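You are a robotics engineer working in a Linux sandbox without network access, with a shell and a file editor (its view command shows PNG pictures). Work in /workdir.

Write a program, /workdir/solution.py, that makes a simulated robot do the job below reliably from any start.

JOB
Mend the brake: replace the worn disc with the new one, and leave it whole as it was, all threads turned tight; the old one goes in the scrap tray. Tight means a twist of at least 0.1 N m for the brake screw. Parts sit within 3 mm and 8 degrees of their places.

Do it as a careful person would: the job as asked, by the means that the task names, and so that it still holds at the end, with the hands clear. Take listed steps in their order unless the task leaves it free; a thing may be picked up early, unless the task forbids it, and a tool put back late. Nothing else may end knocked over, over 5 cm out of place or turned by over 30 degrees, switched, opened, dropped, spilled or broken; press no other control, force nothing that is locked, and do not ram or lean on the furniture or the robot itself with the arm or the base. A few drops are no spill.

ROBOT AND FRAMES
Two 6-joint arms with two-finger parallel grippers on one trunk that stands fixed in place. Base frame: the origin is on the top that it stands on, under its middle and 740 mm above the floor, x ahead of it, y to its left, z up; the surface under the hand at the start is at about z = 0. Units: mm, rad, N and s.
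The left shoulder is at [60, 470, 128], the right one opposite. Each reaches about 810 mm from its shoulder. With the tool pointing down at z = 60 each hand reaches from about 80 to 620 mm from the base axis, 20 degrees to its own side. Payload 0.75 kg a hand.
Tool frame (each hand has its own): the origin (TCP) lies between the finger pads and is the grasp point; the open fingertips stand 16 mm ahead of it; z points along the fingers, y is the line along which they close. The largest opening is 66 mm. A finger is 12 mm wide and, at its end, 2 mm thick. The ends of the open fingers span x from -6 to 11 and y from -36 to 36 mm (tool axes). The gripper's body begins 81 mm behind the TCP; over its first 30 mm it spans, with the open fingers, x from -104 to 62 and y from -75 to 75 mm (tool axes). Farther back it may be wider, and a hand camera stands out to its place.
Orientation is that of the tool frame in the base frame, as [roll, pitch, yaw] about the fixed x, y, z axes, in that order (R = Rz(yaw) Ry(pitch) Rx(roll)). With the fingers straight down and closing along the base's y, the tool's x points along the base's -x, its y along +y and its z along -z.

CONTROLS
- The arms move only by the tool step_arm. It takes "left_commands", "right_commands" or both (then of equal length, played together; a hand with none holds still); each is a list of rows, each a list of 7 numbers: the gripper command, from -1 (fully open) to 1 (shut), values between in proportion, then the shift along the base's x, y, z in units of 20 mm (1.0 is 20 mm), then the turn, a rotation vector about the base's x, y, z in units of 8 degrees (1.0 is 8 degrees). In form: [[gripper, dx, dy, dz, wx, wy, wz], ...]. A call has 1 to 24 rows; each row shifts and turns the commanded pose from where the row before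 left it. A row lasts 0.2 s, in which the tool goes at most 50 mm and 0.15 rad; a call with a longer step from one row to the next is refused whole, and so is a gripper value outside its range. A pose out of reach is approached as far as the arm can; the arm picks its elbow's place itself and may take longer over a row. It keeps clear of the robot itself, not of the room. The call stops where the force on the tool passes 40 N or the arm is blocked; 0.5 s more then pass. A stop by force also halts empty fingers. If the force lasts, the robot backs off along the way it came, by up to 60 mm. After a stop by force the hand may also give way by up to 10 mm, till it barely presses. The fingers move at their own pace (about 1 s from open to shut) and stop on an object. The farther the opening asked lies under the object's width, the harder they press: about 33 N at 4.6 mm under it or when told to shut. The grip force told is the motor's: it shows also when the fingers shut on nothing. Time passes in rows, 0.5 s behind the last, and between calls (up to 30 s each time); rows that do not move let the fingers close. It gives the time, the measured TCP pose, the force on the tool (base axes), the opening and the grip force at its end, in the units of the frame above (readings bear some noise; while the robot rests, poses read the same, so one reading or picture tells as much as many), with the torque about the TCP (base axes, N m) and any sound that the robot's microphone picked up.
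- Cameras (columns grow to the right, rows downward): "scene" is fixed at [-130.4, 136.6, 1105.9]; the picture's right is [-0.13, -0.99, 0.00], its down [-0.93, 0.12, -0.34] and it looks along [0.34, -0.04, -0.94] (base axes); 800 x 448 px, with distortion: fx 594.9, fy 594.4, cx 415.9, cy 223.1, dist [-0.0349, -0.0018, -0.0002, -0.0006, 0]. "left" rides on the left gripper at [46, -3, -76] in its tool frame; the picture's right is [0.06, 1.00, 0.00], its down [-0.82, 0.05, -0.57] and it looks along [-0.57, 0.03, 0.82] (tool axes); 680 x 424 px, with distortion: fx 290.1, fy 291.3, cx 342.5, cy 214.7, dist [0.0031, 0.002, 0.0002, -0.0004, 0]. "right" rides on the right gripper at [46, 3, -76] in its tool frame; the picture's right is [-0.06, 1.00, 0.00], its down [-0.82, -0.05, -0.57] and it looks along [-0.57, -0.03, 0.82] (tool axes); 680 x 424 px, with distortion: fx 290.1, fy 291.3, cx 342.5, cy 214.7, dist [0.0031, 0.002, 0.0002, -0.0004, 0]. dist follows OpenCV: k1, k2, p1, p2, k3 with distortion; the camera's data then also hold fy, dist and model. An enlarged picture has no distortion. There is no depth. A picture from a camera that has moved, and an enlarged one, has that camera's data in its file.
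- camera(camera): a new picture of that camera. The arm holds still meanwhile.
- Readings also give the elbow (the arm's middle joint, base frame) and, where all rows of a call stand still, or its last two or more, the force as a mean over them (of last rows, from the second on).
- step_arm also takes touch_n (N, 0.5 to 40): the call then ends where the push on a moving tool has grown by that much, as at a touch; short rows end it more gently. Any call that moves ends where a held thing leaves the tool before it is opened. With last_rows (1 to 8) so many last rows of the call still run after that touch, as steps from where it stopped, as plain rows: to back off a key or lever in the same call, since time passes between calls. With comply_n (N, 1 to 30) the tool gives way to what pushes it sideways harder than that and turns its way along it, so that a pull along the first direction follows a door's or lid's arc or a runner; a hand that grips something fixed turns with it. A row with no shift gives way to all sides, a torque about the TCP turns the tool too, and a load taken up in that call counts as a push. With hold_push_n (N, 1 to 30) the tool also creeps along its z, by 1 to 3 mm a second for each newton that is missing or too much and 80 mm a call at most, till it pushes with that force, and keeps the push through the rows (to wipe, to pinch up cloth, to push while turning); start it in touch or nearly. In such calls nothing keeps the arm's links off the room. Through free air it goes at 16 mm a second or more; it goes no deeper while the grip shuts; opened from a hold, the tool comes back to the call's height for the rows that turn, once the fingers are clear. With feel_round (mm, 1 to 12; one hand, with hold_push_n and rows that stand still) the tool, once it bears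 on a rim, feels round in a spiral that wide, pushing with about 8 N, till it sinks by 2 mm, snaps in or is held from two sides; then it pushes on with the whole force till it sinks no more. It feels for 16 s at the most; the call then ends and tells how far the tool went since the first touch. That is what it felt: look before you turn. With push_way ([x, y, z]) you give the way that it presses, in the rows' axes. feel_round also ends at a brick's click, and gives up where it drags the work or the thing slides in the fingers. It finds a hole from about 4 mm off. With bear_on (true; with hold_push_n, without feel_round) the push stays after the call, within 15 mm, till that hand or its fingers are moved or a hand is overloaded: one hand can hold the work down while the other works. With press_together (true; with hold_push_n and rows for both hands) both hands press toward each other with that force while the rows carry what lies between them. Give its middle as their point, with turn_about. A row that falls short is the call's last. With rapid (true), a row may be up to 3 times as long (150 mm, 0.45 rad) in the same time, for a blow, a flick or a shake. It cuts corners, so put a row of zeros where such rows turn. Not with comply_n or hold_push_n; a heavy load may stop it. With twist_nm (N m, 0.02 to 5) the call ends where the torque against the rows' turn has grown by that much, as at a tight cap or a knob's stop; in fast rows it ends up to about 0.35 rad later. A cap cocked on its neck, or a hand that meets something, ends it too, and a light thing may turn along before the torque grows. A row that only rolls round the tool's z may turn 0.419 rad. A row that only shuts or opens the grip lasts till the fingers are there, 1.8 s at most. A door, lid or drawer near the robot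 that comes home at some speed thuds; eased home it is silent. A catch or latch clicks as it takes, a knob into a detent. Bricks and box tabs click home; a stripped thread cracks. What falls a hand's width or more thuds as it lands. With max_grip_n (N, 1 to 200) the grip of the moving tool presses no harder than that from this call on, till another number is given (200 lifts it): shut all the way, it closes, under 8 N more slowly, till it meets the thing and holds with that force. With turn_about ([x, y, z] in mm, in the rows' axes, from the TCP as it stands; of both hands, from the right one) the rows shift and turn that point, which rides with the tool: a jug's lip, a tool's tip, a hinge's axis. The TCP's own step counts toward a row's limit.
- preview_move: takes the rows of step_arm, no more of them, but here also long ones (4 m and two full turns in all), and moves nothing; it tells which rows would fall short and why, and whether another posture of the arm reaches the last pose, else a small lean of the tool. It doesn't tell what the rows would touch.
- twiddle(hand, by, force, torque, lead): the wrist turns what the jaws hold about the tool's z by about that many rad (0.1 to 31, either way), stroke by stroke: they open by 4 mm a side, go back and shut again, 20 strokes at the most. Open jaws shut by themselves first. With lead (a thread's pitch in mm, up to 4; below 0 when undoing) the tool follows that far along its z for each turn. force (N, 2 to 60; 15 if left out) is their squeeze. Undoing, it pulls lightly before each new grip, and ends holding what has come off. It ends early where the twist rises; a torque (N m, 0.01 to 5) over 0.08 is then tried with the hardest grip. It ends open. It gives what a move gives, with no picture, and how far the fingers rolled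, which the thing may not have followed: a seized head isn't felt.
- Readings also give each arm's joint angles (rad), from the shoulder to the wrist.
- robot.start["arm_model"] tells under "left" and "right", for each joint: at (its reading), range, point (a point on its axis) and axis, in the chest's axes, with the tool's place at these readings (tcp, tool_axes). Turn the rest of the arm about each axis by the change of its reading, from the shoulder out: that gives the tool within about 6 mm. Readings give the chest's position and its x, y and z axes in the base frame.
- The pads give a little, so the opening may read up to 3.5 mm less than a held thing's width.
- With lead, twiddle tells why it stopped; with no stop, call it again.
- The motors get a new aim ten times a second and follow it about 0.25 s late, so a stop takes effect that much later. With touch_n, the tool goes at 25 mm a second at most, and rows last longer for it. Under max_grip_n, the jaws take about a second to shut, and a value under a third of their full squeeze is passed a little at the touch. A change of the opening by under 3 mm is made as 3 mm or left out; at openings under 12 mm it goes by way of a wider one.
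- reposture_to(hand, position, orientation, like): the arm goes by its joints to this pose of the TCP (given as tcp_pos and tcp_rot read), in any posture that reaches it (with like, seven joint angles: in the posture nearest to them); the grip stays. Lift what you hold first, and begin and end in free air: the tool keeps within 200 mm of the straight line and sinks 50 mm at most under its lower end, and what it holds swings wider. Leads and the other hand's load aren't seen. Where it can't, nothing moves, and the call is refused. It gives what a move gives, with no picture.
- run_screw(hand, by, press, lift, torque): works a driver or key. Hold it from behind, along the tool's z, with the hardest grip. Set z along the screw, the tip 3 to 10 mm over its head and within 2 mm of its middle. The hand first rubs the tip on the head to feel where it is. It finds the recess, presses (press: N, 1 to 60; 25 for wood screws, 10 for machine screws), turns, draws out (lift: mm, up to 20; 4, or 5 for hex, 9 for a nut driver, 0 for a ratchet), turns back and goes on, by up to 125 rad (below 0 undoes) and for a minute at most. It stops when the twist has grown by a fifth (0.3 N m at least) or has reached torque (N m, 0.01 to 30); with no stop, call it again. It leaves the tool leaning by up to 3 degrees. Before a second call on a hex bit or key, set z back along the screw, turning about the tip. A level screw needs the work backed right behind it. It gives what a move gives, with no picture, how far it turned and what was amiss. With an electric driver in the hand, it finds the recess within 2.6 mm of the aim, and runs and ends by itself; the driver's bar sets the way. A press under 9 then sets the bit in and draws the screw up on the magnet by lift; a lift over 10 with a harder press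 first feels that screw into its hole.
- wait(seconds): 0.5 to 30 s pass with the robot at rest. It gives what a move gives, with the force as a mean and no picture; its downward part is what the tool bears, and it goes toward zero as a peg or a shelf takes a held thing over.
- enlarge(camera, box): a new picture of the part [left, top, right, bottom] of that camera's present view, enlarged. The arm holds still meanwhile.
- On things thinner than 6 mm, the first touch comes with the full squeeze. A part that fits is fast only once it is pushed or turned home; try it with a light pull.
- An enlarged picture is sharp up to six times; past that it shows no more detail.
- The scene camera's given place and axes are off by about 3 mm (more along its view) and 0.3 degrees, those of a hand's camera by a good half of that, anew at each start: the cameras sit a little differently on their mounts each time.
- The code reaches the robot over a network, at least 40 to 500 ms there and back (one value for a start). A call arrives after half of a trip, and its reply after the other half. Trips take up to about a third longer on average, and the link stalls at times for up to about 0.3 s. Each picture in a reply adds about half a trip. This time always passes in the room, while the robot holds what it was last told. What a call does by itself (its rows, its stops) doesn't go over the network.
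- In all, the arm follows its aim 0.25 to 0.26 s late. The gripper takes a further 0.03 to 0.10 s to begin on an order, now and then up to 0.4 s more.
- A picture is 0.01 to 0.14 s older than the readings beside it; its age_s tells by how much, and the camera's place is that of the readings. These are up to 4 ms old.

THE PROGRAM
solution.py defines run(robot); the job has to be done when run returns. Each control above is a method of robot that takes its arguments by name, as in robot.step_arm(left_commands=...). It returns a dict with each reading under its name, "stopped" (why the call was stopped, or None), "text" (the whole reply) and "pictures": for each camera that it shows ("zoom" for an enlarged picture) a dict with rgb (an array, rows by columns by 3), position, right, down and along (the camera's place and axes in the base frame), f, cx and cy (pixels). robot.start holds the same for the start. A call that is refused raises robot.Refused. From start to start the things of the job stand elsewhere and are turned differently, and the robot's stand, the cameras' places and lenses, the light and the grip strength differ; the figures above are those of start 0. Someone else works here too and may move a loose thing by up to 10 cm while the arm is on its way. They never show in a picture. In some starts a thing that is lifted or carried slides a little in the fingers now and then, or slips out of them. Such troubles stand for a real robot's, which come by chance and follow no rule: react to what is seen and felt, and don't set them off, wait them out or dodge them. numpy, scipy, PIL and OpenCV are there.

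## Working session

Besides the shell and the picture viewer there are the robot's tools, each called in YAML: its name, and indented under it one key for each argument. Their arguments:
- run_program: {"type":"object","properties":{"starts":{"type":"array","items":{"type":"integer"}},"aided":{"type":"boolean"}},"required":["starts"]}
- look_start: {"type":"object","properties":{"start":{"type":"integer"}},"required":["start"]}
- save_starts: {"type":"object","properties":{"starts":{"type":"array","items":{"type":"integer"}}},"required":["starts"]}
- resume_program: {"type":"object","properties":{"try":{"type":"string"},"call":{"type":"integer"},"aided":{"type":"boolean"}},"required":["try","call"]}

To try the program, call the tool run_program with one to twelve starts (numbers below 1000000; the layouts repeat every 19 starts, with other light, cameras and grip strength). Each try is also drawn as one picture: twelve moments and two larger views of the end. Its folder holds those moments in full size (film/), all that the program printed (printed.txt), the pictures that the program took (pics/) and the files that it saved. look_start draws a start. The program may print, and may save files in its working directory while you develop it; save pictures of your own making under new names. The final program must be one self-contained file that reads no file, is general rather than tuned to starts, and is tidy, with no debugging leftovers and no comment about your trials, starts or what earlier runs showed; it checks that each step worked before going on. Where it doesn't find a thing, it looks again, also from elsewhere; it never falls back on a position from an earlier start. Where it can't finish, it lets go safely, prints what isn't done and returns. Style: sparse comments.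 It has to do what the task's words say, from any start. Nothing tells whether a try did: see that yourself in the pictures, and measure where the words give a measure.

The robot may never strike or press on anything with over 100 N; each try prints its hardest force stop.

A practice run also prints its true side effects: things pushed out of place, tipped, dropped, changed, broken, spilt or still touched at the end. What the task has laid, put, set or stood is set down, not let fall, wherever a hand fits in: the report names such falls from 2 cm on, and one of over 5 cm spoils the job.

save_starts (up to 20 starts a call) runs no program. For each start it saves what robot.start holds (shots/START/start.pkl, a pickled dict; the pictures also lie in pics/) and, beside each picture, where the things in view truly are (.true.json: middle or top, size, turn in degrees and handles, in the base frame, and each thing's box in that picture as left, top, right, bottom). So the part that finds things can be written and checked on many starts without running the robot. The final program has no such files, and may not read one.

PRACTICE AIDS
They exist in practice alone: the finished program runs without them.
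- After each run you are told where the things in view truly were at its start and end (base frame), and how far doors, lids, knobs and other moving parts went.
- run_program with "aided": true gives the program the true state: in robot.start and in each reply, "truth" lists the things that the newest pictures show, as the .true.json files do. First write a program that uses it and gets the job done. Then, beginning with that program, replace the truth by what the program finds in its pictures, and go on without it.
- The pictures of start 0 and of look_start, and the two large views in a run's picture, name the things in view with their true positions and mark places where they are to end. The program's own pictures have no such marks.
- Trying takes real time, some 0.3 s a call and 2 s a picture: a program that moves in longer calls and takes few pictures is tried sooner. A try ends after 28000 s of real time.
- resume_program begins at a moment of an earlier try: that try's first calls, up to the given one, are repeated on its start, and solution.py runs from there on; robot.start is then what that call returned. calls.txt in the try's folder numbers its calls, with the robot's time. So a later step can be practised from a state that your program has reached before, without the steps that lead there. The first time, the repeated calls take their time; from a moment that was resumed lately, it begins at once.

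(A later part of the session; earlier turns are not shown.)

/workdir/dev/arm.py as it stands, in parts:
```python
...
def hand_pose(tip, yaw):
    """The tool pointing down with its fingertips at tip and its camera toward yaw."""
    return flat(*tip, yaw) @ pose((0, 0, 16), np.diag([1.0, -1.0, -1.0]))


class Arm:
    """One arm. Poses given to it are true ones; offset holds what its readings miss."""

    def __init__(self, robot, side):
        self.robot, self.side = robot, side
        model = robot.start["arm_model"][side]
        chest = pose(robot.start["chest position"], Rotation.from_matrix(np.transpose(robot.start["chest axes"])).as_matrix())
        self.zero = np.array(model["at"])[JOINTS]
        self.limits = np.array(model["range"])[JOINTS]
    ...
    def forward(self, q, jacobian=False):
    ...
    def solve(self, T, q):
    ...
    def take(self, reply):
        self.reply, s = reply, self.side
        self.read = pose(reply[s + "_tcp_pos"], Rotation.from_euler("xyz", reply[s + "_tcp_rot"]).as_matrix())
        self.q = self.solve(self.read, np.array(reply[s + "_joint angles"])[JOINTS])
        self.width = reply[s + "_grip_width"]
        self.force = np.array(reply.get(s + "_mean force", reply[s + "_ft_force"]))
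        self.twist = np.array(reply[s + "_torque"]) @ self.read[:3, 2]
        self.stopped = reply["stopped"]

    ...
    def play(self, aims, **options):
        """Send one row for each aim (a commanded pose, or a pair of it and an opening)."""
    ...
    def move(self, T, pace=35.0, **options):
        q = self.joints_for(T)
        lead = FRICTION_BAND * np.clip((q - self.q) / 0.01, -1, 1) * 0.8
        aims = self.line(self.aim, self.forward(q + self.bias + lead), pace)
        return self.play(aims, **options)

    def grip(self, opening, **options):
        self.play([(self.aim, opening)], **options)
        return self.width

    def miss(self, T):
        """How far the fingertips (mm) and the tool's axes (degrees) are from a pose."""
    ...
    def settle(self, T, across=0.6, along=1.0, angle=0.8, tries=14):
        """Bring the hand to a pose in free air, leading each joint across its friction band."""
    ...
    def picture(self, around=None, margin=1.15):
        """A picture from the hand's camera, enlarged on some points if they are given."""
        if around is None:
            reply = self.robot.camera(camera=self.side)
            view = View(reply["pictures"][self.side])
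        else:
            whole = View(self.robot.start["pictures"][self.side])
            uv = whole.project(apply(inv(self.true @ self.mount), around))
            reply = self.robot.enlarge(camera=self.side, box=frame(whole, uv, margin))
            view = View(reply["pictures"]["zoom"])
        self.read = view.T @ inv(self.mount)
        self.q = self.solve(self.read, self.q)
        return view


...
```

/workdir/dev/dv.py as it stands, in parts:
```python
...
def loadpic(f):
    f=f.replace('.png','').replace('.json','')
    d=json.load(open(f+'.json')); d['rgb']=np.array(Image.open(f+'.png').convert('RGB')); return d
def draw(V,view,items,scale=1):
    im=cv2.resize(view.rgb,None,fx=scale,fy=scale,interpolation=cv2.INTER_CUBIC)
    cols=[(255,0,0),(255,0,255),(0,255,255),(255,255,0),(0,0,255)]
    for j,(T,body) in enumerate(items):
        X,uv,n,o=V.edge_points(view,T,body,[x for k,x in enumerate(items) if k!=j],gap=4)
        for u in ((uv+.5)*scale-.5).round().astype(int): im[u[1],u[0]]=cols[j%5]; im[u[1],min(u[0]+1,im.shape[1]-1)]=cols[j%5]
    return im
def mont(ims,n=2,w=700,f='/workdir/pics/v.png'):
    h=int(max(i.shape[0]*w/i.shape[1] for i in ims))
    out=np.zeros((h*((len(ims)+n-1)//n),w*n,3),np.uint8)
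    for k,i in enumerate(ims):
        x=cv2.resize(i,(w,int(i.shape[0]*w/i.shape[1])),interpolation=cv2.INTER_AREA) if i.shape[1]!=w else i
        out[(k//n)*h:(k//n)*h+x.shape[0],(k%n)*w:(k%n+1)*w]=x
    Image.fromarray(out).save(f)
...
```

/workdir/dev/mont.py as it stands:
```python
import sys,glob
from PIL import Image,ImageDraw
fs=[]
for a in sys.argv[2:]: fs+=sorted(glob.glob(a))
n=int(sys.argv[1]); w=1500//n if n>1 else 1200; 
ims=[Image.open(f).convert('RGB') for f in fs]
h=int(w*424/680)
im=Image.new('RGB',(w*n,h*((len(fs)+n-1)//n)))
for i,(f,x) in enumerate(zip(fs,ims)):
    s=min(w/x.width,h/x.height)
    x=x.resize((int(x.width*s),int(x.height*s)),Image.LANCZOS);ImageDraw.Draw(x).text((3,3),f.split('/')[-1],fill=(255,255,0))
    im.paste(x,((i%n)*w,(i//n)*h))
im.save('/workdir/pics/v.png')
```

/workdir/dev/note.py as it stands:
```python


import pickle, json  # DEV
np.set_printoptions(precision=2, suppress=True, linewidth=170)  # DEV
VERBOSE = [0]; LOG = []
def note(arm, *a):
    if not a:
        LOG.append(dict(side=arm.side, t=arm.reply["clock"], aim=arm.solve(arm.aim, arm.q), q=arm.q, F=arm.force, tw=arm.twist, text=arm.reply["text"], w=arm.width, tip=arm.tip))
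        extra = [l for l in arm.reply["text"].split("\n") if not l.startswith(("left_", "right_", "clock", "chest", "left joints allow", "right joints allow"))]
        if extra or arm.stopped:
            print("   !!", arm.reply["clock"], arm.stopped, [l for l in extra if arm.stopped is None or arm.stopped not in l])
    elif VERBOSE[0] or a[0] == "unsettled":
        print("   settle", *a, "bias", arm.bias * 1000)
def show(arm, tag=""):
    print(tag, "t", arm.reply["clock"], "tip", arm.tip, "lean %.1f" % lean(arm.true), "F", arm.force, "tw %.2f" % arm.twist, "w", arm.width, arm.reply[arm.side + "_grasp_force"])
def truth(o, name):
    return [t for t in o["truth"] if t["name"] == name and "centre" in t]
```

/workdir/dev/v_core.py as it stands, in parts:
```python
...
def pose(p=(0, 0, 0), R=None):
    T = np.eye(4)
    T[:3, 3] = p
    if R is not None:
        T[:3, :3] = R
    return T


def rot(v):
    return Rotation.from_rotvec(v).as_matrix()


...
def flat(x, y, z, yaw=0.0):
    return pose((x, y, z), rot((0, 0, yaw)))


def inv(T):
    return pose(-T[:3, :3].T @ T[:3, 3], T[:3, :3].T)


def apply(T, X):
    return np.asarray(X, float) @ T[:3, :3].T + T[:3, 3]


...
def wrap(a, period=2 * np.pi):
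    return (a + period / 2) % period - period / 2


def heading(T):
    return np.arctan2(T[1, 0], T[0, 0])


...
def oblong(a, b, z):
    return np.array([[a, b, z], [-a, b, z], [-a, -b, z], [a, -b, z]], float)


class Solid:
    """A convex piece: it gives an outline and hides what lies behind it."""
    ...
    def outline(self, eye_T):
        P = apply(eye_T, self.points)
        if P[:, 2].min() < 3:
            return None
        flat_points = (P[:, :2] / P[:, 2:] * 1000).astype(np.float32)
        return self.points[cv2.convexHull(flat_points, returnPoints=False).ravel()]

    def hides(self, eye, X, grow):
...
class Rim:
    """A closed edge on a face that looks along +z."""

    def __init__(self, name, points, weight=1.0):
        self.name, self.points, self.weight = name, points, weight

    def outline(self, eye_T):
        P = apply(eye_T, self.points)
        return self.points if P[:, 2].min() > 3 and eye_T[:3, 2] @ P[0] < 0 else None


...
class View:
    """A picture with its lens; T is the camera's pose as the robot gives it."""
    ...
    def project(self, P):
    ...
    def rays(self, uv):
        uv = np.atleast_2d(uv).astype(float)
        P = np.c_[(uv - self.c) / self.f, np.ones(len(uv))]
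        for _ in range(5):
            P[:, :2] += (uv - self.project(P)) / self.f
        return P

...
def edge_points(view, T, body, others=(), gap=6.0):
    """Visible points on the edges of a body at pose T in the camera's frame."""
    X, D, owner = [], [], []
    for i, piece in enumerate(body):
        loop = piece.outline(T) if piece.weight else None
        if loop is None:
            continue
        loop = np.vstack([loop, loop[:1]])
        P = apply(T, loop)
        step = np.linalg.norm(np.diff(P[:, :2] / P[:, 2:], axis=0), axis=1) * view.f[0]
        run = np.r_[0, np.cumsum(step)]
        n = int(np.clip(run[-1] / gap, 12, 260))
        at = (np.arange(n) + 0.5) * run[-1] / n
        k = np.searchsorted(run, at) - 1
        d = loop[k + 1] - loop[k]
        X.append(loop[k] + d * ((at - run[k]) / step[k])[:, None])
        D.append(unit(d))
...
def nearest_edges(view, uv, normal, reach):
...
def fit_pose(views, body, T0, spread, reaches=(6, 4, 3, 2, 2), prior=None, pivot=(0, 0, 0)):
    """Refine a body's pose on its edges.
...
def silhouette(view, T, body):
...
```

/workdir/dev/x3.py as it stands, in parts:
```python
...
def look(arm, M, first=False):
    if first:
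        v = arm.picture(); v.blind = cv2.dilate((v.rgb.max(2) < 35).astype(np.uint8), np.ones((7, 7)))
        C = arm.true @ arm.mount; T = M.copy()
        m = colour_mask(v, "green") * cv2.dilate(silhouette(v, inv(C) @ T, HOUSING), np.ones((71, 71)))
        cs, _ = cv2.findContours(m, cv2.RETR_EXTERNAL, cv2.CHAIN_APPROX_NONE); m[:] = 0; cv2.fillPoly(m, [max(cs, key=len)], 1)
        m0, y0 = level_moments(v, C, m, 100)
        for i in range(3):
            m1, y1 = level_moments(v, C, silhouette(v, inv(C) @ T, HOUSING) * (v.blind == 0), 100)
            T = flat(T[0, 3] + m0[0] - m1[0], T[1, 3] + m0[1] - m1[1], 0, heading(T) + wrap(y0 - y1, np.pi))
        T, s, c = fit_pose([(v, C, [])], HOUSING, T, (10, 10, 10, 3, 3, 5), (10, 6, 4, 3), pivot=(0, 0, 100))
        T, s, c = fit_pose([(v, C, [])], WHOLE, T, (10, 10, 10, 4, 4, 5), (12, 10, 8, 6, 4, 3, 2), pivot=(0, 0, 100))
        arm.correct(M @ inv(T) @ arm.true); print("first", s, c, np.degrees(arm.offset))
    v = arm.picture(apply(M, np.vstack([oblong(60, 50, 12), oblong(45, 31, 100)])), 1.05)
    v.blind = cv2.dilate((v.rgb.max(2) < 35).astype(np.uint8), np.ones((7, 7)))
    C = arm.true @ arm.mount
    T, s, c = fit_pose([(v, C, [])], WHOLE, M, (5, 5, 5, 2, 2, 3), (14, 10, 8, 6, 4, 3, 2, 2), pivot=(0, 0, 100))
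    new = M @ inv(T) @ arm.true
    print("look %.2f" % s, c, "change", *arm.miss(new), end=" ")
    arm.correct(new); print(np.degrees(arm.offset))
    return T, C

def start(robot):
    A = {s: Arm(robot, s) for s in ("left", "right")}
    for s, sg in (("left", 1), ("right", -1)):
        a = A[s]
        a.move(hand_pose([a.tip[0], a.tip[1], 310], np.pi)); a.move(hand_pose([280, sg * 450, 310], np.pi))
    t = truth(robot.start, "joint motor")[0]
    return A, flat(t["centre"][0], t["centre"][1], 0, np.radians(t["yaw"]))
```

```bash
cd /workdir; cat > dev/t5.py <<'EOF'
from dv import *
from v_core import *
from scipy.optimize import least_squares
L=[]
for s in range(19):
    d=pickle.load(open(f'/workdir/shots/{s}/start.pkl','rb'));h='right'
    L.append(inv(pose(d[h+'_tcp_pos'],Rotation.from_euler('xyz',d[h+'_tcp_rot']).as_matrix()))@View(d['pictures'][h]).T)
m0=pose(np.mean([m[:3,3] for m in L],0),Rotation.from_matrix([m[:3,:3] for m in L]).mean().as_matrix())
log=pickle.load(open('/workdir/runs/008_start9/roll.pkl','rb'));log=[l for i,l in enumerate(log) if i!=3]
def P(x): return pose(x[:3],rot(x[3:]))
reads=[l[0]@l[2]@inv(m0) for l in log]
M0=reads[0]@m0@log[0][1]
pts=np.vstack([oblong(45,30,100),oblong(45,30,60)])
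def res(x):
    X=P([x[0],x[1],0,x[2],x[3],0])@m0;M=M0@P(x[4:])
    return np.concatenate([(apply(r@X@l[1],pts)-apply(M,pts)).ravel() for r,l in zip(reads,log)]+[x[2:4]/0.003])
r=least_squares(res,np.zeros(10));print(r.x[:2],np.degrees(r.x[2:4]),np.sqrt(np.mean(r.fun**2)))
X=P([r.x[0],r.x[1],0,r.x[2],r.x[3],0])@m0;print(X[:3,3]);np.save('/workdir/dev/X9.npy',X)
for n,w in (('086',65.9),('089',50),('092',37.9),('096',20),('099',11.1)):
    v=View(loadpic(f'/workdir/runs/008_start9/pics/{n}_zoom'))
    g=cv2.GaussianBlur(v.rgb.max(2),(0,0),1);m=(g<85).astype(np.uint8)
    m=cv2.morphologyEx(m,cv2.MORPH_OPEN,np.ones((5,5)))
    cs,_=cv2.findContours(m,cv2.RETR_EXTERNAL,cv2.CHAIN_APPROX_NONE)
    for c in sorted(cs,key=len)[-2:]:
        a=cv2.approxPolyDP(c,1.2,True)[:,0].astype(float)
        d=v.rays(a)@X[:3,:3].T;sg=np.sign(a[:,0].mean()-340)
        Q=X[:3,3]+d*((sg*w/2-X[1,3])/d[:,1])[:,None]
        Z=X[:3,3]+d*((16-X[2,3])/d[:,2])[:,None]
        k=(a[:,1]<330)&(a[:,0]>3)&(a[:,0]<676)
        print(n,w,sg,' '.join(f'[{u[0]:.0f},{u[1]:.0f} z16:{z[0]:.2f},{z[1]:.2f}]' for u,z in zip(a[k],Z[k])))
EOF
python3 dev/t5.py
```

```text
[2.51 1.75] [0.03 0.11] 0.19827810443915894
[ 48.88   4.52 -76.78]
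086 65.9 1.0 [586,169 z16:6.77,34.55] [584,173 z16:6.20,34.36] [578,213 z16:0.19,34.28] [576,239 z16:-3.96,34.50] [601,302 z16:-15.13,39.59] [603,316 z16:-17.76,40.26] [607,319 z16:-18.37,40.96] [598,169 z16:6.67,36.17]
086 65.9 -1.0 [161,310 z16:-12.61,-27.40] [146,293 z16:-9.41,-29.02] [136,286 z16:-8.08,-30.25] [98,272 z16:-5.33,-35.31] [100,266 z16:-4.33,-34.75] [100,256 z16:-2.66,-34.33] [83,197 z16:6.75,-34.32] [66,198 z16:6.74,-36.71] [63,201 z16:6.31,-37.25] [56,202 z16:6.22,-38.26]
089 50 1.0 [573,161 z16:6.73,26.10] [565,233 z16:-1.95,25.89] [565,248 z16:-3.88,26.03] [588,160 z16:6.75,27.69]
089 50 -1.0 [91,188 z16:6.69,-26.12] [69,190 z16:6.60,-28.57] [98,319 z16:-10.26,-29.02] [103,302 z16:-7.92,-27.92] [207,326 z16:-12.04,-16.15] [100,218 z16:3.03,-25.92] [96,210 z16:4.03,-26.15] [93,190 z16:6.44,-25.96]
092 37.9 1.0 [558,150 z16:6.77,19.83] [551,256 z16:-3.58,19.64] [577,149 z16:6.76,21.45]
092 37.9 -1.0 [62,182 z16:6.34,-23.24] [62,184 z16:6.15,-23.28] [56,188 z16:5.80,-23.88] [38,194 z16:5.33,-25.58] [24,201 z16:4.73,-26.96] [16,200 z16:4.87,-27.64] [14,203 z16:4.59,-27.88] [117,297 z16:-5.53,-20.49] [120,284 z16:-4.16,-19.97] [120,272 z16:-2.90,-19.75] [113,241 z16:0.32,-19.83] [115,239 z16:0.51,-19.61] [206,319 z16:-8.42,-12.54] [186,300 z16:-6.23,-14.13] [186,298 z16:-6.02,-14.10] [174,285 z16:-4.56,-15.01] [171,278 z16:-3.81,-15.18] [167,276 z16:-3.58,-15.51] [160,268 z16:-2.70,-16.03] [160,264 z16:-2.29,-15.96] [153,260 z16:-1.83,-16.53] [153,255 z16:-1.32,-16.45] [149,255 z16:-1.30,-16.81] [147,253 z16:-1.08,-16.96] [147,250 z16:-0.78,-16.91] [144,247 z16:-0.46,-17.14] [143,239 z16:0.36,-17.09] [139,237 z16:0.58,-17.42] [139,234 z16:0.88,-17.37] [132,232 z16:1.12,-17.96] [122,222 z16:2.16,-18.69] [109,214 z16:3.02,-19.70] [101,177 z16:6.61,-19.76] [97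,175 z16:6.81,-20.07] [84,175 z16:6.88,-21.20] [72,179 z16:6.57,-22.32] [46,156 z16:8.84,-24.12] [4,114 z16:12.82,-26.86]
096 20 1.0 [472,147 z16:6.83,10.44] [471,273 z16:-3.53,10.25] [493,146 z16:6.82,11.96]
096 20 -1.0 [50,215 z16:3.26,-20.93] [47,219 z16:2.94,-21.21] [22,229 z16:2.23,-23.24] [21,231 z16:2.07,-23.34] [6,238 z16:1.56,-24.59] [202,293 z16:-4.05,-10.47] [202,282 z16:-3.09,-10.35] [185,166 z16:6.59,-10.40] [161,166 z16:6.69,-12.14] [79,204 z16:4.03,-18.62] [60,210 z16:3.62,-20.11] [55,208 z16:3.81,-20.45] [46,196 z16:4.82,-20.93] [40,193 z16:5.08,-21.33] [36,187 z16:5.58,-21.53] [27,181 z16:6.10,-22.10]
099 11.1 1.0 [406,151 z16:6.81,5.68] [410,278 z16:-3.69,5.59] [429,150 z16:6.79,7.34]
099 11.1 -1.0 [24,182 z16:6.03,-22.33] [74,236 z16:1.42,-19.46] [71,239 z16:1.18,-19.72] [47,249 z16:0.45,-21.68] [46,251 z16:0.28,-21.79] [32,258 z16:-0.25,-22.96] [23,257 z16:-0.12,-23.63] [20,249 z16:0.57,-23.72] [15,244 z16:1.01,-24.01] [11,244 z16:1.03,-24.31] [11,249 z16:0.61,-24.40] [16,253 z16:0.25,-24.09] [16,256 z16:-0.00,-24.14] [22,256 z16:-0.03,-23.69] [23,259 z16:-0.29,-23.66] [262,292 z16:-4.24,-5.84] [262,276 z16:-2.84,-5.71] [249,162 z16:6.63,-5.72] [227,162 z16:6.72,-7.31] [85,230 z16:1.87,-18.54] [67,215 z16:3.18,-19.67] [44,190 z16:5.31,-20.99] [34,183 z16:5.91,-21.62]
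```

save_starts:
  starts: [19,20,21,22,100,1001,5002,70003,123456,999999,4242,31337,777,888,2024,60606,515151,90210,272727,314159]

```text
shots/19: start.pkl, pics/000_scene.true.json, pics/000_right.true.json, pics/000_left.true.json
shots/20: start.pkl, pics/000_scene.true.json, pics/000_right.true.json, pics/000_left.true.json
shots/21: start.pkl, pics/000_scene.true.json, pics/000_right.true.json, pics/000_left.true.json
shots/22: start.pkl, pics/000_scene.true.json, pics/000_right.true.json, pics/000_left.true.json
shots/100: start.pkl, pics/000_scene.true.json, pics/000_right.true.json, pics/000_left.true.json
shots/1001: start.pkl, pics/000_scene.true.json, pics/000_right.true.json, pics/000_left.true.json
shots/5002: start.pkl, pics/000_scene.true.json, pics/000_right.true.json, pics/000_left.true.json
shots/70003: start.pkl, pics/000_scene.true.json, pics/000_right.true.json, pics/000_left.true.json
shots/123456: start.pkl, pics/000_scene.true.json, pics/000_right.true.json, pics/000_left.true.json
shots/999999: start.pkl, pics/000_scene.true.json, pics/000_right.true.json, pics/000_left.true.json
shots/4242: start.pkl, pics/000_scene.true.json, pics/000_right.true.json, pics/000_left.true.json
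shots/31337: start.pkl, pics/000_scene.true.json, pics/000_right.true.json, pics/000_left.true.json
shots/777: start.pkl, pics/000_scene.true.json, pics/000_right.true.json, pics/000_left.true.json
shots/888: start.pkl, pics/000_scene.true.json, pics/000_right.true.json, pics/000_left.true.json
shots/2024: start.pkl, pics/000_scene.true.json, pics/000_right.true.json, pics/000_left.true.json
shots/60606: start.pkl, pics/000_scene.true.json, pics/000_right.true.json, pics/000_left.true.json
shots/515151: start.pkl, pics/000_scene.true.json, pics/000_right.true.json, pics/000_left.true.json
shots/90210: start.pkl, pics/000_scene.true.json, pics/000_right.true.json, pics/000_left.true.json
shots/272727: start.pkl, pics/000_scene.true.json, pics/000_right.true.json, pics/000_left.true.json
shots/314159: start.pkl, pics/000_scene.true.json, pics/000_right.true.json, pics/000_left.true.json
```

```bash
cd /workdir; python3 - <<'EOF'
s=open('dev/v_core.py').read()
s=s.replace('''        return self.points[cv2.convexHull(flat_points, returnPoints=False).ravel()]
''','''        order = cv2.convexHull(flat_points, returnPoints=False).ravel()
        return self.points[np.r_[order, order[0]]]
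''').replace('''    """A closed edge on a face that looks along +z."""

    def __init__(self, name, points, weight=1.0):
        self.name, self.points, self.weight = name, points, weight

    def outline(self, eye_T):
        P = apply(eye_T, self.points)
        return self.points if P[:, 2].min() > 3 and eye_T[:3, 2] @ P[0] < 0 else None
''','''    """An edge drawn on a body, closed unless told otherwise."""

    def __init__(self, name, points, weight=1.0, closed=True):
        self.name, self.weight = name, weight
        self.points = np.vstack([points, points[:1]]) if closed else np.array(points, float)

    def outline(self, eye_T):
        return self.points if apply(eye_T, self.points)[:, 2].min() > 3 else None
''').replace('''        loop = np.vstack([loop, loop[:1]])
''','')
open('dev/v_core.py','w').write(s)
EOF
cat > dev/t6.py <<'EOF'
from dv import *
import v_core as V
from v_core import *
X=np.load('/workdir/dev/X9.npy');X[2,3]=16-89.0
def fing(w,d):
    return [Rim('f',[[d[0],s*w/2,-9],[d[1],s*w/2,16],[d[2],s*w/2,16],[d[2],s*(w/2+d[3]),16],[d[4],s*(w/2+d[5]),-9]],closed=False) for s in(1,-1)]
d=np.array([-7,-1.3,8.45,1.55,14,11.])
pics=[(View(loadpic(f'/workdir/runs/008_start9/pics/{n}')),w) for n,w in (('086_zoom',65.9),('089_zoom',50),('092_zoom',37.9),('096_zoom',20),('099_zoom',11.1),('085_right',65.9),('088_right',50),('091_right',37.9),('095_right',20))]
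from scipy.optimize import least_squares
def sd(v,w,d,uv,z):
    X2=X.copy();X2[2,3]+=z
    out=np.full(len(uv),1e9)
    for f in fing(w,d):
        L=v.project(apply(inv(X2),f.points))
        for a,b in zip(L[:-1],L[1:]):
            t=np.clip((uv-a)@(b-a)/((b-a)@(b-a)),0,1);r=uv-a-t[:,None]*(b-a);n=np.linalg.norm(r,axis=1)*np.sign(r@[(b-a)[1],-(b-a)[0]])
            out=np.where(abs(n)<abs(out),n,out)
    return out
z=0
for reach in (20,12,6,3,2):
    obs=[]
    for v,w in pics:
        X2=X.copy();X2[2,3]+=z
        P,uv,n,o=edge_points(v,inv(X2),fing(w,d));off,st=nearest_edges(v,uv,n,reach);obs.append((uv+n*off[:,None])[st>15])
    r=least_squares(lambda x:np.concatenate([sd(v,w,x[:6],u,x[6]) for (v,w),u in zip(pics,obs)]),np.r_[d,z],loss='cauchy',f_scale=reach/6)
    d,z=r.x[:6],r.x[6];print(d,z,np.median(abs(r.fun)))
X[2,3]+=z
mont([draw(V,v,[(inv(X),fing(w,d))]) for v,w in (pics[0],pics[4],pics[5],pics[7])],2,680)
for h in('left','right'):
  E=[]
  for s in sorted(map(int,os.listdir('/workdir/shots'))):
    st=pickle.load(open(f'/workdir/shots/{s}/start.pkl','rb'));v=View(st['pictures'][h])
    m=inv(pose(st[h+'_tcp_pos'],Rotation.from_euler('xyz',st[h+'_tcp_rot']).as_matrix()))@v.T
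    T,sh,c=fit_pose([(v,m,[])],fing(st[h+'_grip_width'],d),np.eye(4),(4,4,4,.01,.01,.01),(20,14,10,6,4,3,2))
    E.append(np.r_[(inv(T)@m)[:3,3],sh,v.f[0],v.w,m[:3,3]])
  E=np.array(E);print(h,E.mean(0),E.std(0),E.min(0),E.max(0),sep='\n')
EOF
python3 dev/t6.py
```

```text
[-4.94 -1.49  8.36  1.63 12.77 13.77] -0.4584153780685303 0.9726281835057269
[-4.64 -1.62  8.32  1.66 12.82 13.59] -0.5505128539185805 0.8693059696435989
[-4.67 -1.68  8.33  1.7  12.95 13.38] -0.5263292500874646 0.7337594998739982
[-4.65 -1.76  8.4   1.67 13.31 12.77] -0.4291310782489103 0.5704973446646509
[-4.44 -1.87  8.47  1.65 13.48 12.55] -0.3245062748300575 0.31805353830734207
left
[ 46.3   -2.58 -76.02   0.87 290.1  680.    46.47  -2.63 -75.64]
[1.32 0.98 1.7  0.1  0.   0.   0.83 0.83 0.21]
[ 42.11  -4.87 -80.22   0.3  290.1  680.    45.1   -4.43 -76.02]
[ 48.05  -0.85 -72.36   0.94 290.1  680.    48.45  -1.44 -74.94]
right
[ 46.8    2.8  -76.36   0.88 290.1  680.    46.6    2.74 -76.68]
[1.47 0.97 2.02 0.06 0.   0.   0.71 0.72 0.2 ]
[ 43.45   0.87 -81.13   0.67 290.1  680.    45.33   1.47 -77.11]
[ 49.53   4.73 -72.2    0.94 290.1  680.    47.66   3.98 -76.14]
```

View /workdir/pics/v.png

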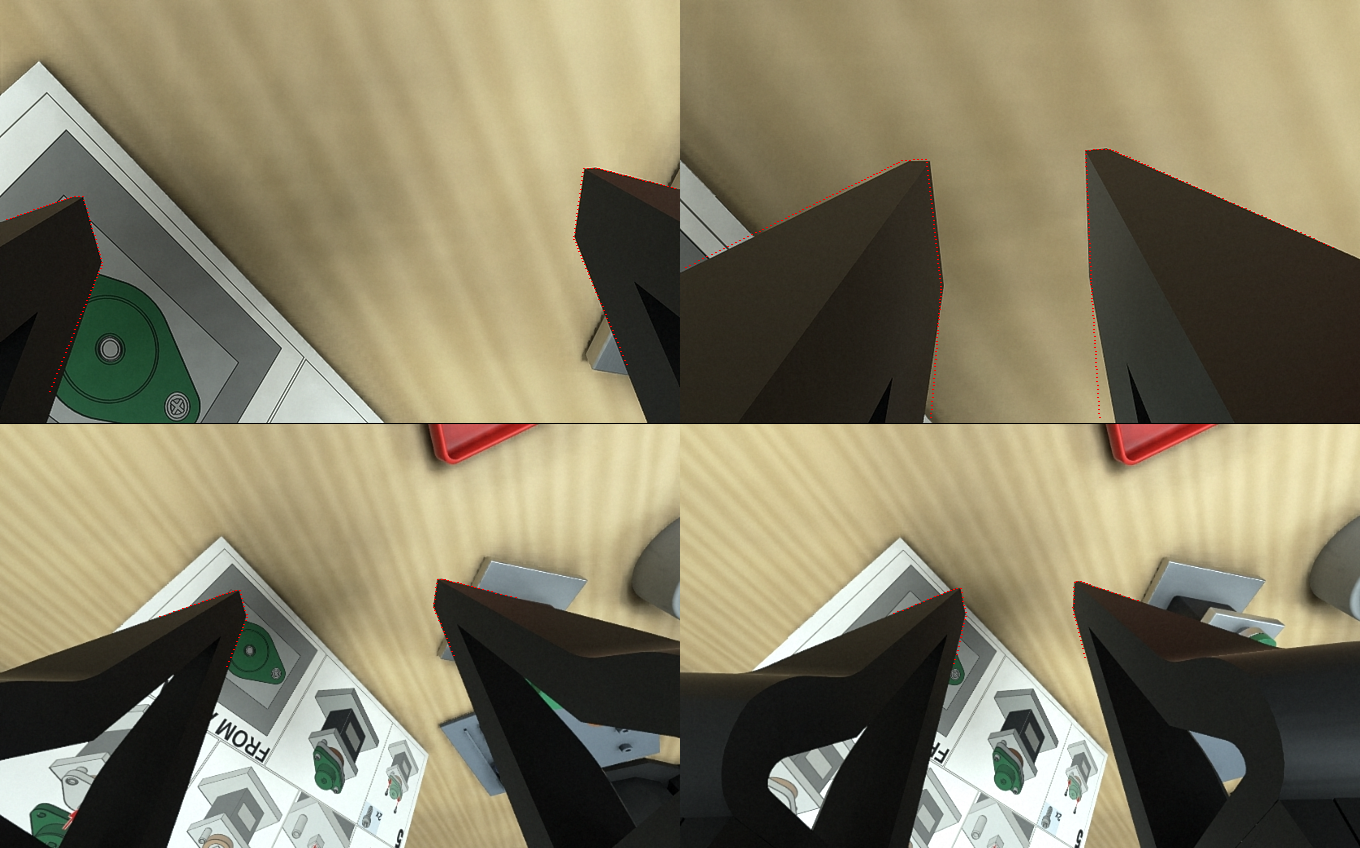

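```bash
cd /workdir; sed -i 's/\[d\[0\],s\*w\/2,-9\]/[d[0],s*(w\/2+d[6]),-9]/; s/d=np.array(\[-7,-1.3,8.45,1.55,14,11.\])/d=np.array([-7,-1.5,8.45,1.6,14,12.,.8])/; s/x\[:6\],u,x\[6\]/x[:7],u,x[7]/; s/d,z=r.x\[:6\],r.x\[6\]/d,z=r.x[:7],r.x[7]/' dev/t6.py; python3 dev/t6.py
```

```text
[-9.72 -1.9   8.31  1.63 12.79 13.64  2.2 ] -0.5563702855987476 0.6522987533862976
[-9.86 -1.87  8.33  1.64 12.82 13.61  2.25] -0.5228637352803792 0.5867900353817537
[-9.97 -1.86  8.35  1.7  12.95 13.4   2.3 ] -0.4870185468073598 0.5722170762394119
[-10.16  -1.88   8.42   1.68  13.32  12.79   2.39] -0.38630624794887053 0.47299257122377436
[-10.4   -1.81   8.55   1.64  13.52  12.63   2.48] -0.12599544544975835 0.2698969520301546
left
[ 46.18  -2.64 -75.69   0.98 290.1  680.    46.47  -2.63 -75.64]
[1.33 0.98 1.78 0.06 0.   0.   0.83 0.83 0.21]
[ 42.04  -4.91 -79.82   0.76 290.1  680.    45.1   -4.43 -76.02]
[ 47.96  -0.84 -72.01   1.   290.1  680.    48.45  -1.44 -74.94]
right
[ 46.64   2.88 -75.86   0.98 290.1  680.    46.6    2.74 -76.68]
[1.47 1.   2.14 0.05 0.   0.   0.71 0.72 0.2 ]
[ 43.43   0.89 -80.97   0.77 290.1  680.    45.33   1.47 -77.11]
[ 49.33   4.93 -71.83   1.   290.1  680.    47.66   3.98 -76.14]
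```

```bash
cd /workdir; python3 - <<'EOF'
s=open('dev/arm.py').read()
s=s.replace('''        self.read = view.T @ inv(self.mount)
        self.q = self.solve(self.read, self.q)
        return view
''','''        view.blind = cv2.dilate(silhouette(view, inv(self.mount), finger_bulk(self.width)), np.ones((7, 7)))
        return view

    def calibrate(self, view=None):
        """Find where the camera really sits from the outline of the open fingers."""
        view = view or self.picture(oblong(10, 42, 10))
        view.blind[:] = 0
        T, share, _ = fit_pose([(view, self.mount, [])], finger_edges(self.width), np.eye(4),
                               (4, 4, 4, 0.01, 0.01, 0.01), (24, 16, 10, 6, 4, 3, 2))
        if share > 0.7:
            self.mount = inv(T) @ self.mount
        return share > 0.7
''')
s=s.replace('''class Arm:''','''def finger_edges(width):
    line = np.array([[-10.4, 2.5, -9], [-1.8, 0, 16], [8.55, 0, 16], [8.55, 1.65, 16], [13.5, 12.6, -9]])
    return [Rim("finger", (line + (0, width / 2, 0)) * (1, side, 1), closed=False) for side in (1, -1)]


def finger_bulk(width):
    corners = np.array([[-1.9, -0.2, 16.2], [8.7, -0.2, 16.2], [8.7, 1.9, 16.2], [-1.9, 1.9, 16.2],
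                        [-20, 3, -45], [21, 3, -45], [21, 30, -45], [-20, 30, -45]])
    root = np.array([[x, y, z] for x in (-20, 22) for y in (3, 32) for z in (-36, -52)])
    return [Solid("finger", [(c + (0, width / 2, 0)) * (1, side, 1)]) for side in (1, -1) for c in (corners, root)]


class Arm:''')
s=s.replace('''        aims = self.line(self.aim, self.forward(q + self.bias + lead), pace)
        return self.play(aims, **options)
''','''        aims = self.line(self.aim, self.forward(q + self.bias + lead), pace)
        before = self.q
        if not self.play(aims, **options):
            return False
        if not options:
            self.bias += np.clip(q - self.q, -0.03, 0.03) * 0.7 * (np.abs(q - before) > 0.03)
        return True
''')
open('dev/arm.py','w').write(s)
s=open('dev/x3.py').read()
s=s.replace('; v.blind = cv2.dilate((v.rgb.max(2) < 35).astype(np.uint8), np.ones((7, 7)))','').replace('''    v.blind = cv2.dilate((v.rgb.max(2) < 35).astype(np.uint8), np.ones((7, 7)))\n''','')
s=s.replace('''        a = A[s]
''','''        a = A[s]; a.calibrate(View(robot.start["pictures"][s])); print(a.mount[:3, 3])
''')
open('dev/x3.py','w').write(s)
EOF
cat > dev/x4.py <<'EOF'
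def run(robot):
    VERBOSE[0] = 1
    A, M = start(robot); a = A["right"]
    yaw = -1.7 + wrap(heading(M) + 1.7, np.pi)
    M = flat(M[0, 3], M[1, 3], 0, yaw)
    a.move(hand_pose([M[0, 3], M[1, 3], 180], yaw)); look(a, M, True)
    S = apply(M, [34, 0, 0])
    def at(z, turn): return hand_pose([S[0], S[1], z], yaw + np.radians(turn)) @ pose([-2, 0, 0])
    a.grip(22)
    a.move(at(120, -35)); a.settle(at(110, -35), 1, 2); look(a, M)
    a.settle(at(100.3, -35), 0.6, 0.5); show(a, "down")
    near = apply(M, oblong(15, 15, 100) + [34, 0, 0])
    a.picture(near)
    pickle.dump((a.offset, a.bias, a.mount, a.aim, M), open("state.pkl", "wb"))
    a.grip(0); show(a, "shut"); a.picture(near)
    for k in range(8):
        a.play([a.aim @ flat(0, 0, 0, -0.02 if k < 5 else -0.2)]); show(a, "turn"); print("    q6 err", (a.solve(a.aim, a.q) - a.q)[5] * 1000)
    a.picture(near)
    a.grip(16); show(a, "open"); a.picture(near)
    pickle.dump(LOG, open("log.pkl", "wb"))
EOF
cat dev/v_core.py dev/arm.py dev/note.py dev/x3.py dev/x4.py > solution.py
```

```text
(no output)
```

run_program:
  starts: [9]
  aided: true

```text
start 9: the program crashed; ended at 48 s after 47 calls; force stops 0; side effects: none; picture: runs/012_start9/film.png
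truly, at the start (base frame, mm): joint motor middle [171.0, -14.0, 52.0], turned -129.0 degrees; new disc middle [82.0, 196.0, 13.0], turned 149.0 degrees; pressure plate middle [171.0, -14.0, 88.0], turned -129.0 degrees; green magnet housing middle [171.0, -14.0, 102.0], turned -129.0 degrees; brake screw middle [192.0, 13.0, 96.0], turned -129.0 degrees; brake screw middle [149.0, -40.0, 96.0], turned -129.0 degrees; worn disc middle [171.0, -14.0, 80.0], turned -129.0 degrees; scrap tray top [132.0, -247.0, 4.0], turned -94.0 degrees; brake leaflet middle [446.0, -2.0, 133.0], turned -82.0 degrees; scrap tray middle [132.0, -247.0, 15.0], turned -94.0 degrees; cross screwdriver middle [224.0, 246.0, 24.0], turned -85.0 degrees; repair board middle [145.0, 239.0, 9.0], turned -85.0 degrees
truly, at the end (base frame, mm): joint motor middle [171.0, -14.0, 52.0], turned -129.0 degrees; new disc middle [82.0, 196.0, 13.0], turned 149.0 degrees; pressure plate middle [171.0, -14.0, 88.0], turned -129.0 degrees; green magnet housing middle [171.0, -14.0, 102.0], turned -129.0 degrees; brake screw middle [192.0, 13.0, 96.0], turned -129.0 degrees; brake screw middle [149.0, -40.0, 96.0], turned -129.0 degrees; worn disc middle [171.0, -14.0, 80.0], turned -129.0 degrees; scrap tray top [132.0, -247.0, 4.0], turned -94.0 degrees; brake leaflet middle [446.0, -2.0, 133.0], turned -82.0 degrees; scrap tray middle [132.0, -247.0, 15.0], turned -94.0 degrees; repair board middle [145.0, 239.0, 9.0], turned -85.0 degrees; cross screwdriver middle [224.0, 246.0, 24.0], turned -85.0 degrees; red hose plug middle [147.0, 692.0, 16.0], turned 0.0 degrees; green hose plug middle [106.0, 692.0, 16.0], turned 0.0 degrees
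ht hand out of reach, approached as far as the arm can: row 1 (row 1: the arm would meet the robot's body; short by 13.0 mm and 0.105 rad)"]
   !! 15.2 None ["right hand out of reach, approached as far as the arm can: row 1 (row 1: the arm would meet the robot's body; short by 17.0 mm and 0.052 rad)"]
   settle unsettled [ -7.36 -31.11 -61.9 ] [ -2.6   -3.09 -27.46] bias [ 118.56 -116.84  103.36 -118.   -111.66  111.2 ]
look 0.78 380 change [-0.12 -0.7   0.01] [-0.08 -0.06  0.02] [-0.6  -0.72  0.41  3.87 -1.41  6.21]
   !! 28.7 None ["right hand out of reach, approached as far as the arm can: row 1 (row 1: the arm would meet the robot's body; short by 8.0 mm and 0.017 rad)"]
   settle unsettled [ -7.03 -30.4  -71.12] [ -2.48  -3.1  -27.48] bias [ 216.56 -214.84  200.36 -216.   -208.66  209.2 ]
down t 40.9 tip [158.56  -9.47 171.42] lean 3.9 F [0.2 0.9 0.4] tw -0.09 w 21.8 0.1
shut t 42.5 tip [157.81  -9.68 171.65] lean 4.1 F [-0.44 -3.2  -1.19] tw -0.01 w 0.0 15.6
turn t 43.8 tip [157.91  -9.57 171.65] lean 4.1 F [-0.4 -3.5 -1.4] tw -0.01 w 0.0 16.3
    q6 err 677.7787922907197
turn t 44.7 tip [157.91  -9.58 171.75] lean 4.1 F [-1.2 -3.6 -1.3] tw 0.00 w 0.0 16.3
    q6 err 657.7872301766137
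turn t 45.6 tip [157.91  -9.48 171.75] lean 4.1 F [-0.5 -2.7 -1.5] tw 0.03 w 0.0 15.7
    q6 err 637.7477395227949
turn t 46.7 tip [157.91  -9.48 171.75] lean 4.1 F [-1.4 -3.4 -0.9] tw 0.01 w 0.0 16.1
    q6 err 617.7577764518012
turn t 47.7 tip [157.91  -9.48 171.75] lean 4.1 F [-0.2 -1.5 -0.4] tw 0.02 w 0.0 16.0
    q6 err 597.7681103017746
Traceback (most recent call last):
  File "solution.py", line 558, in run
    a.play([a.aim @ flat(0, 0, 0, -0.02 if k < 5 else -0.2)]); show(a, "turn"); print("    q6 err", (a.solve(a.aim, a.q) - a.q)[5] * 1000)
    ~~~~~~^^^^^^^^^^^^^^^^^^^^^^^^^^^^^^^^^^^^^^^^^^^^^^^^^^^
  File "solution.py", line 398, in play
    self.take(self.robot.step_arm(**{self.side + "_commands": rows}, **options))
              ~~~~~~~~~~~~~~~~~~~^^^^^^^^^^^^^^^^^^^^^^^^^^^^^^^^^^^^^^^^^^^^^^
Refused: row 1 steps farther than a row can; nothing moved
```

```bash
cd /workdir; R=$(ls -d runs/* | tail -1); echo $R; head -12 $R/printed.txt | cut -c1-200; python3 dev/mont.py 2 $(ls $R/pics/*zoom.png | tail -4)
```

```text
runs/012_start9
[ 45.26  -2.44 -72.64]
[ 48.93   4.51 -72.84]
first 0.8664259927797834 240 [-0.67 -0.87  0.56  4.05 -1.69  6.21]
look 0.80 434 change [ 0.1   0.28 -0.55] [-0.24 -0.05  0.07] [-0.63 -0.61  0.26  3.95 -1.42  6.2 ]
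   !! 14.3 None ["right hand out of reach, approached as far as the arm can: row 1 (row 1: the arm would meet the robot's body; short by 13.0 mm and 0.105 rad)"]
   !! 15.2 None ["right hand out of reach, approached as far as the arm can: row 1 (row 1: the arm would meet the robot's body; short by 17.0 mm and 0.052 rad)"]
   settle unsettled [ -7.36 -31.11 -61.9 ] [ -2.6   -3.09 -27.46] bias [ 118.56 -116.84  103.36 -118.   -111.66  111.2 ]
look 0.78 380 change [-0.12 -0.7   0.01] [-0.08 -0.06  0.02] [-0.6  -0.72  0.41  3.87 -1.41  6.21]
   !! 28.7 None ["right hand out of reach, approached as far as the arm can: row 1 (row 1: the arm would meet the robot's body; short by 8.0 mm and 0.017 rad)"]
   settle unsettled [ -7.03 -30.4  -71.12] [ -2.48  -3.1  -27.48] bias [ 216.56 -214.84  200.36 -216.   -208.66  209.2 ]
down t 40.9 tip [158.56  -9.47 171.42] lean 3.9 F [0.2 0.9 0.4] tw -0.09 w 21.8 0.1
shut t 42.5 tip [157.81  -9.68 171.65] lean 4.1 F [-0.44 -3.2  -1.19] tw -0.01 w 0.0 15.6
```

View /workdir/pics/v.png

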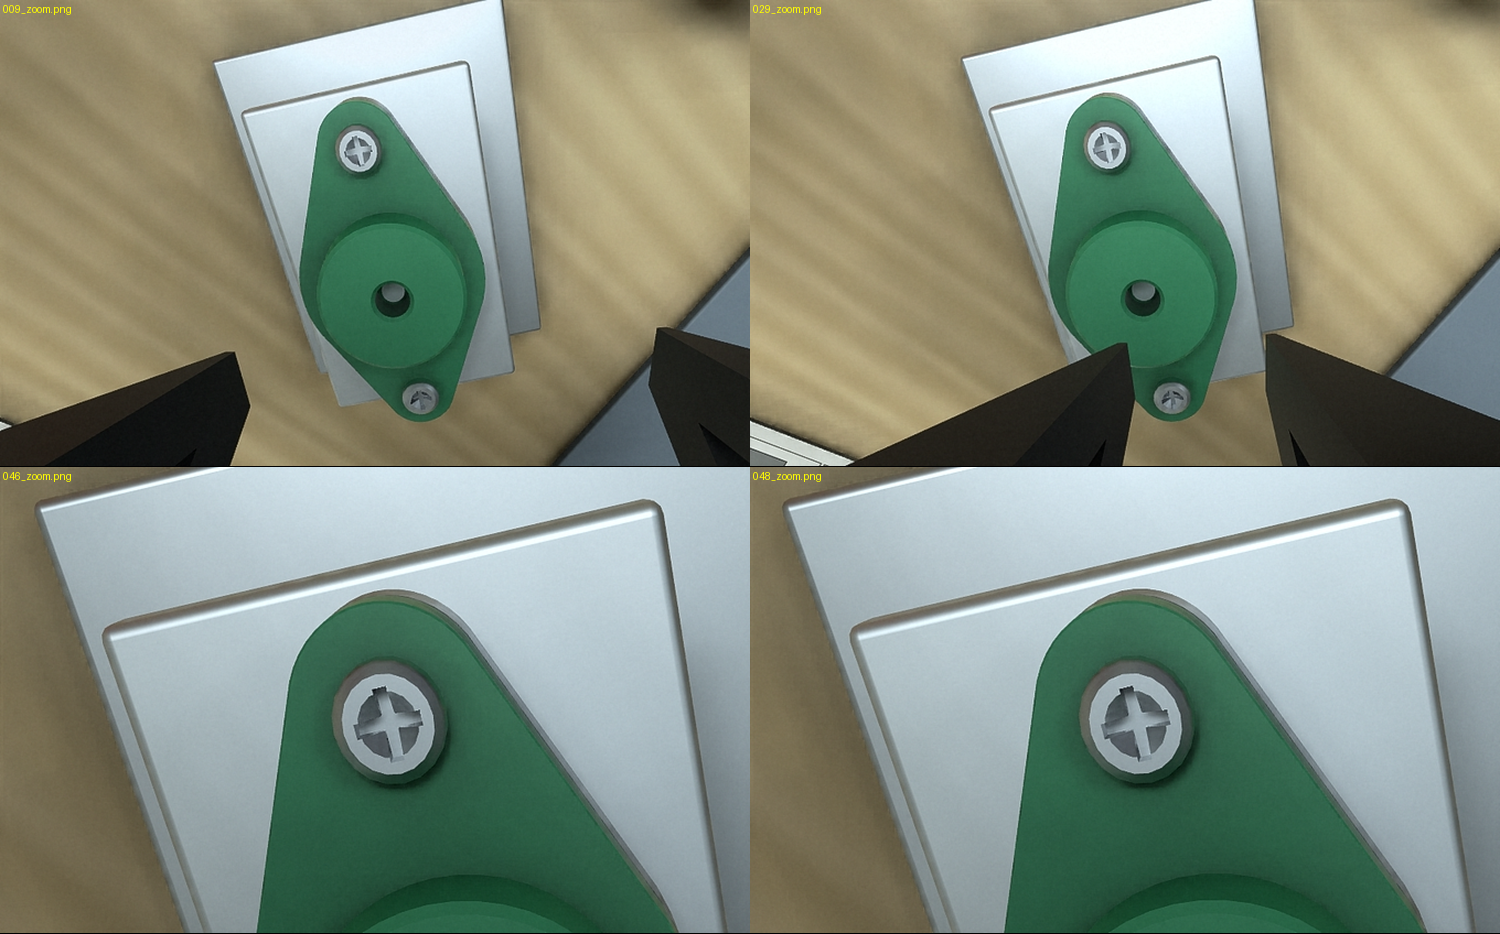

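```bash
cd /workdir; ls; ls dev; wc -l dev/*.py
```

```text
dev
pics
runs
shots
solution.py
start0
X9.npy
arm.py
dv.py
mont.py
note.py
t1.py
t2.py
t3.py
t4.py
t5.py
t6.py
v_core.py
x1.py
x2.py
x3.py
x4.py
x_lib.py
  195 dev/arm.py
   52 dev/dv.py
   13 dev/mont.py
   17 dev/note.py
    9 dev/t1.py
   33 dev/t2.py
   10 dev/t3.py
   14 dev/t4.py
   30 dev/t5.py
   36 dev/t6.py
  296 dev/v_core.py
   30 dev/x1.py
   36 dev/x2.py
   33 dev/x3.py
   20 dev/x4.py
   46 dev/x_lib.py
  870 total
```

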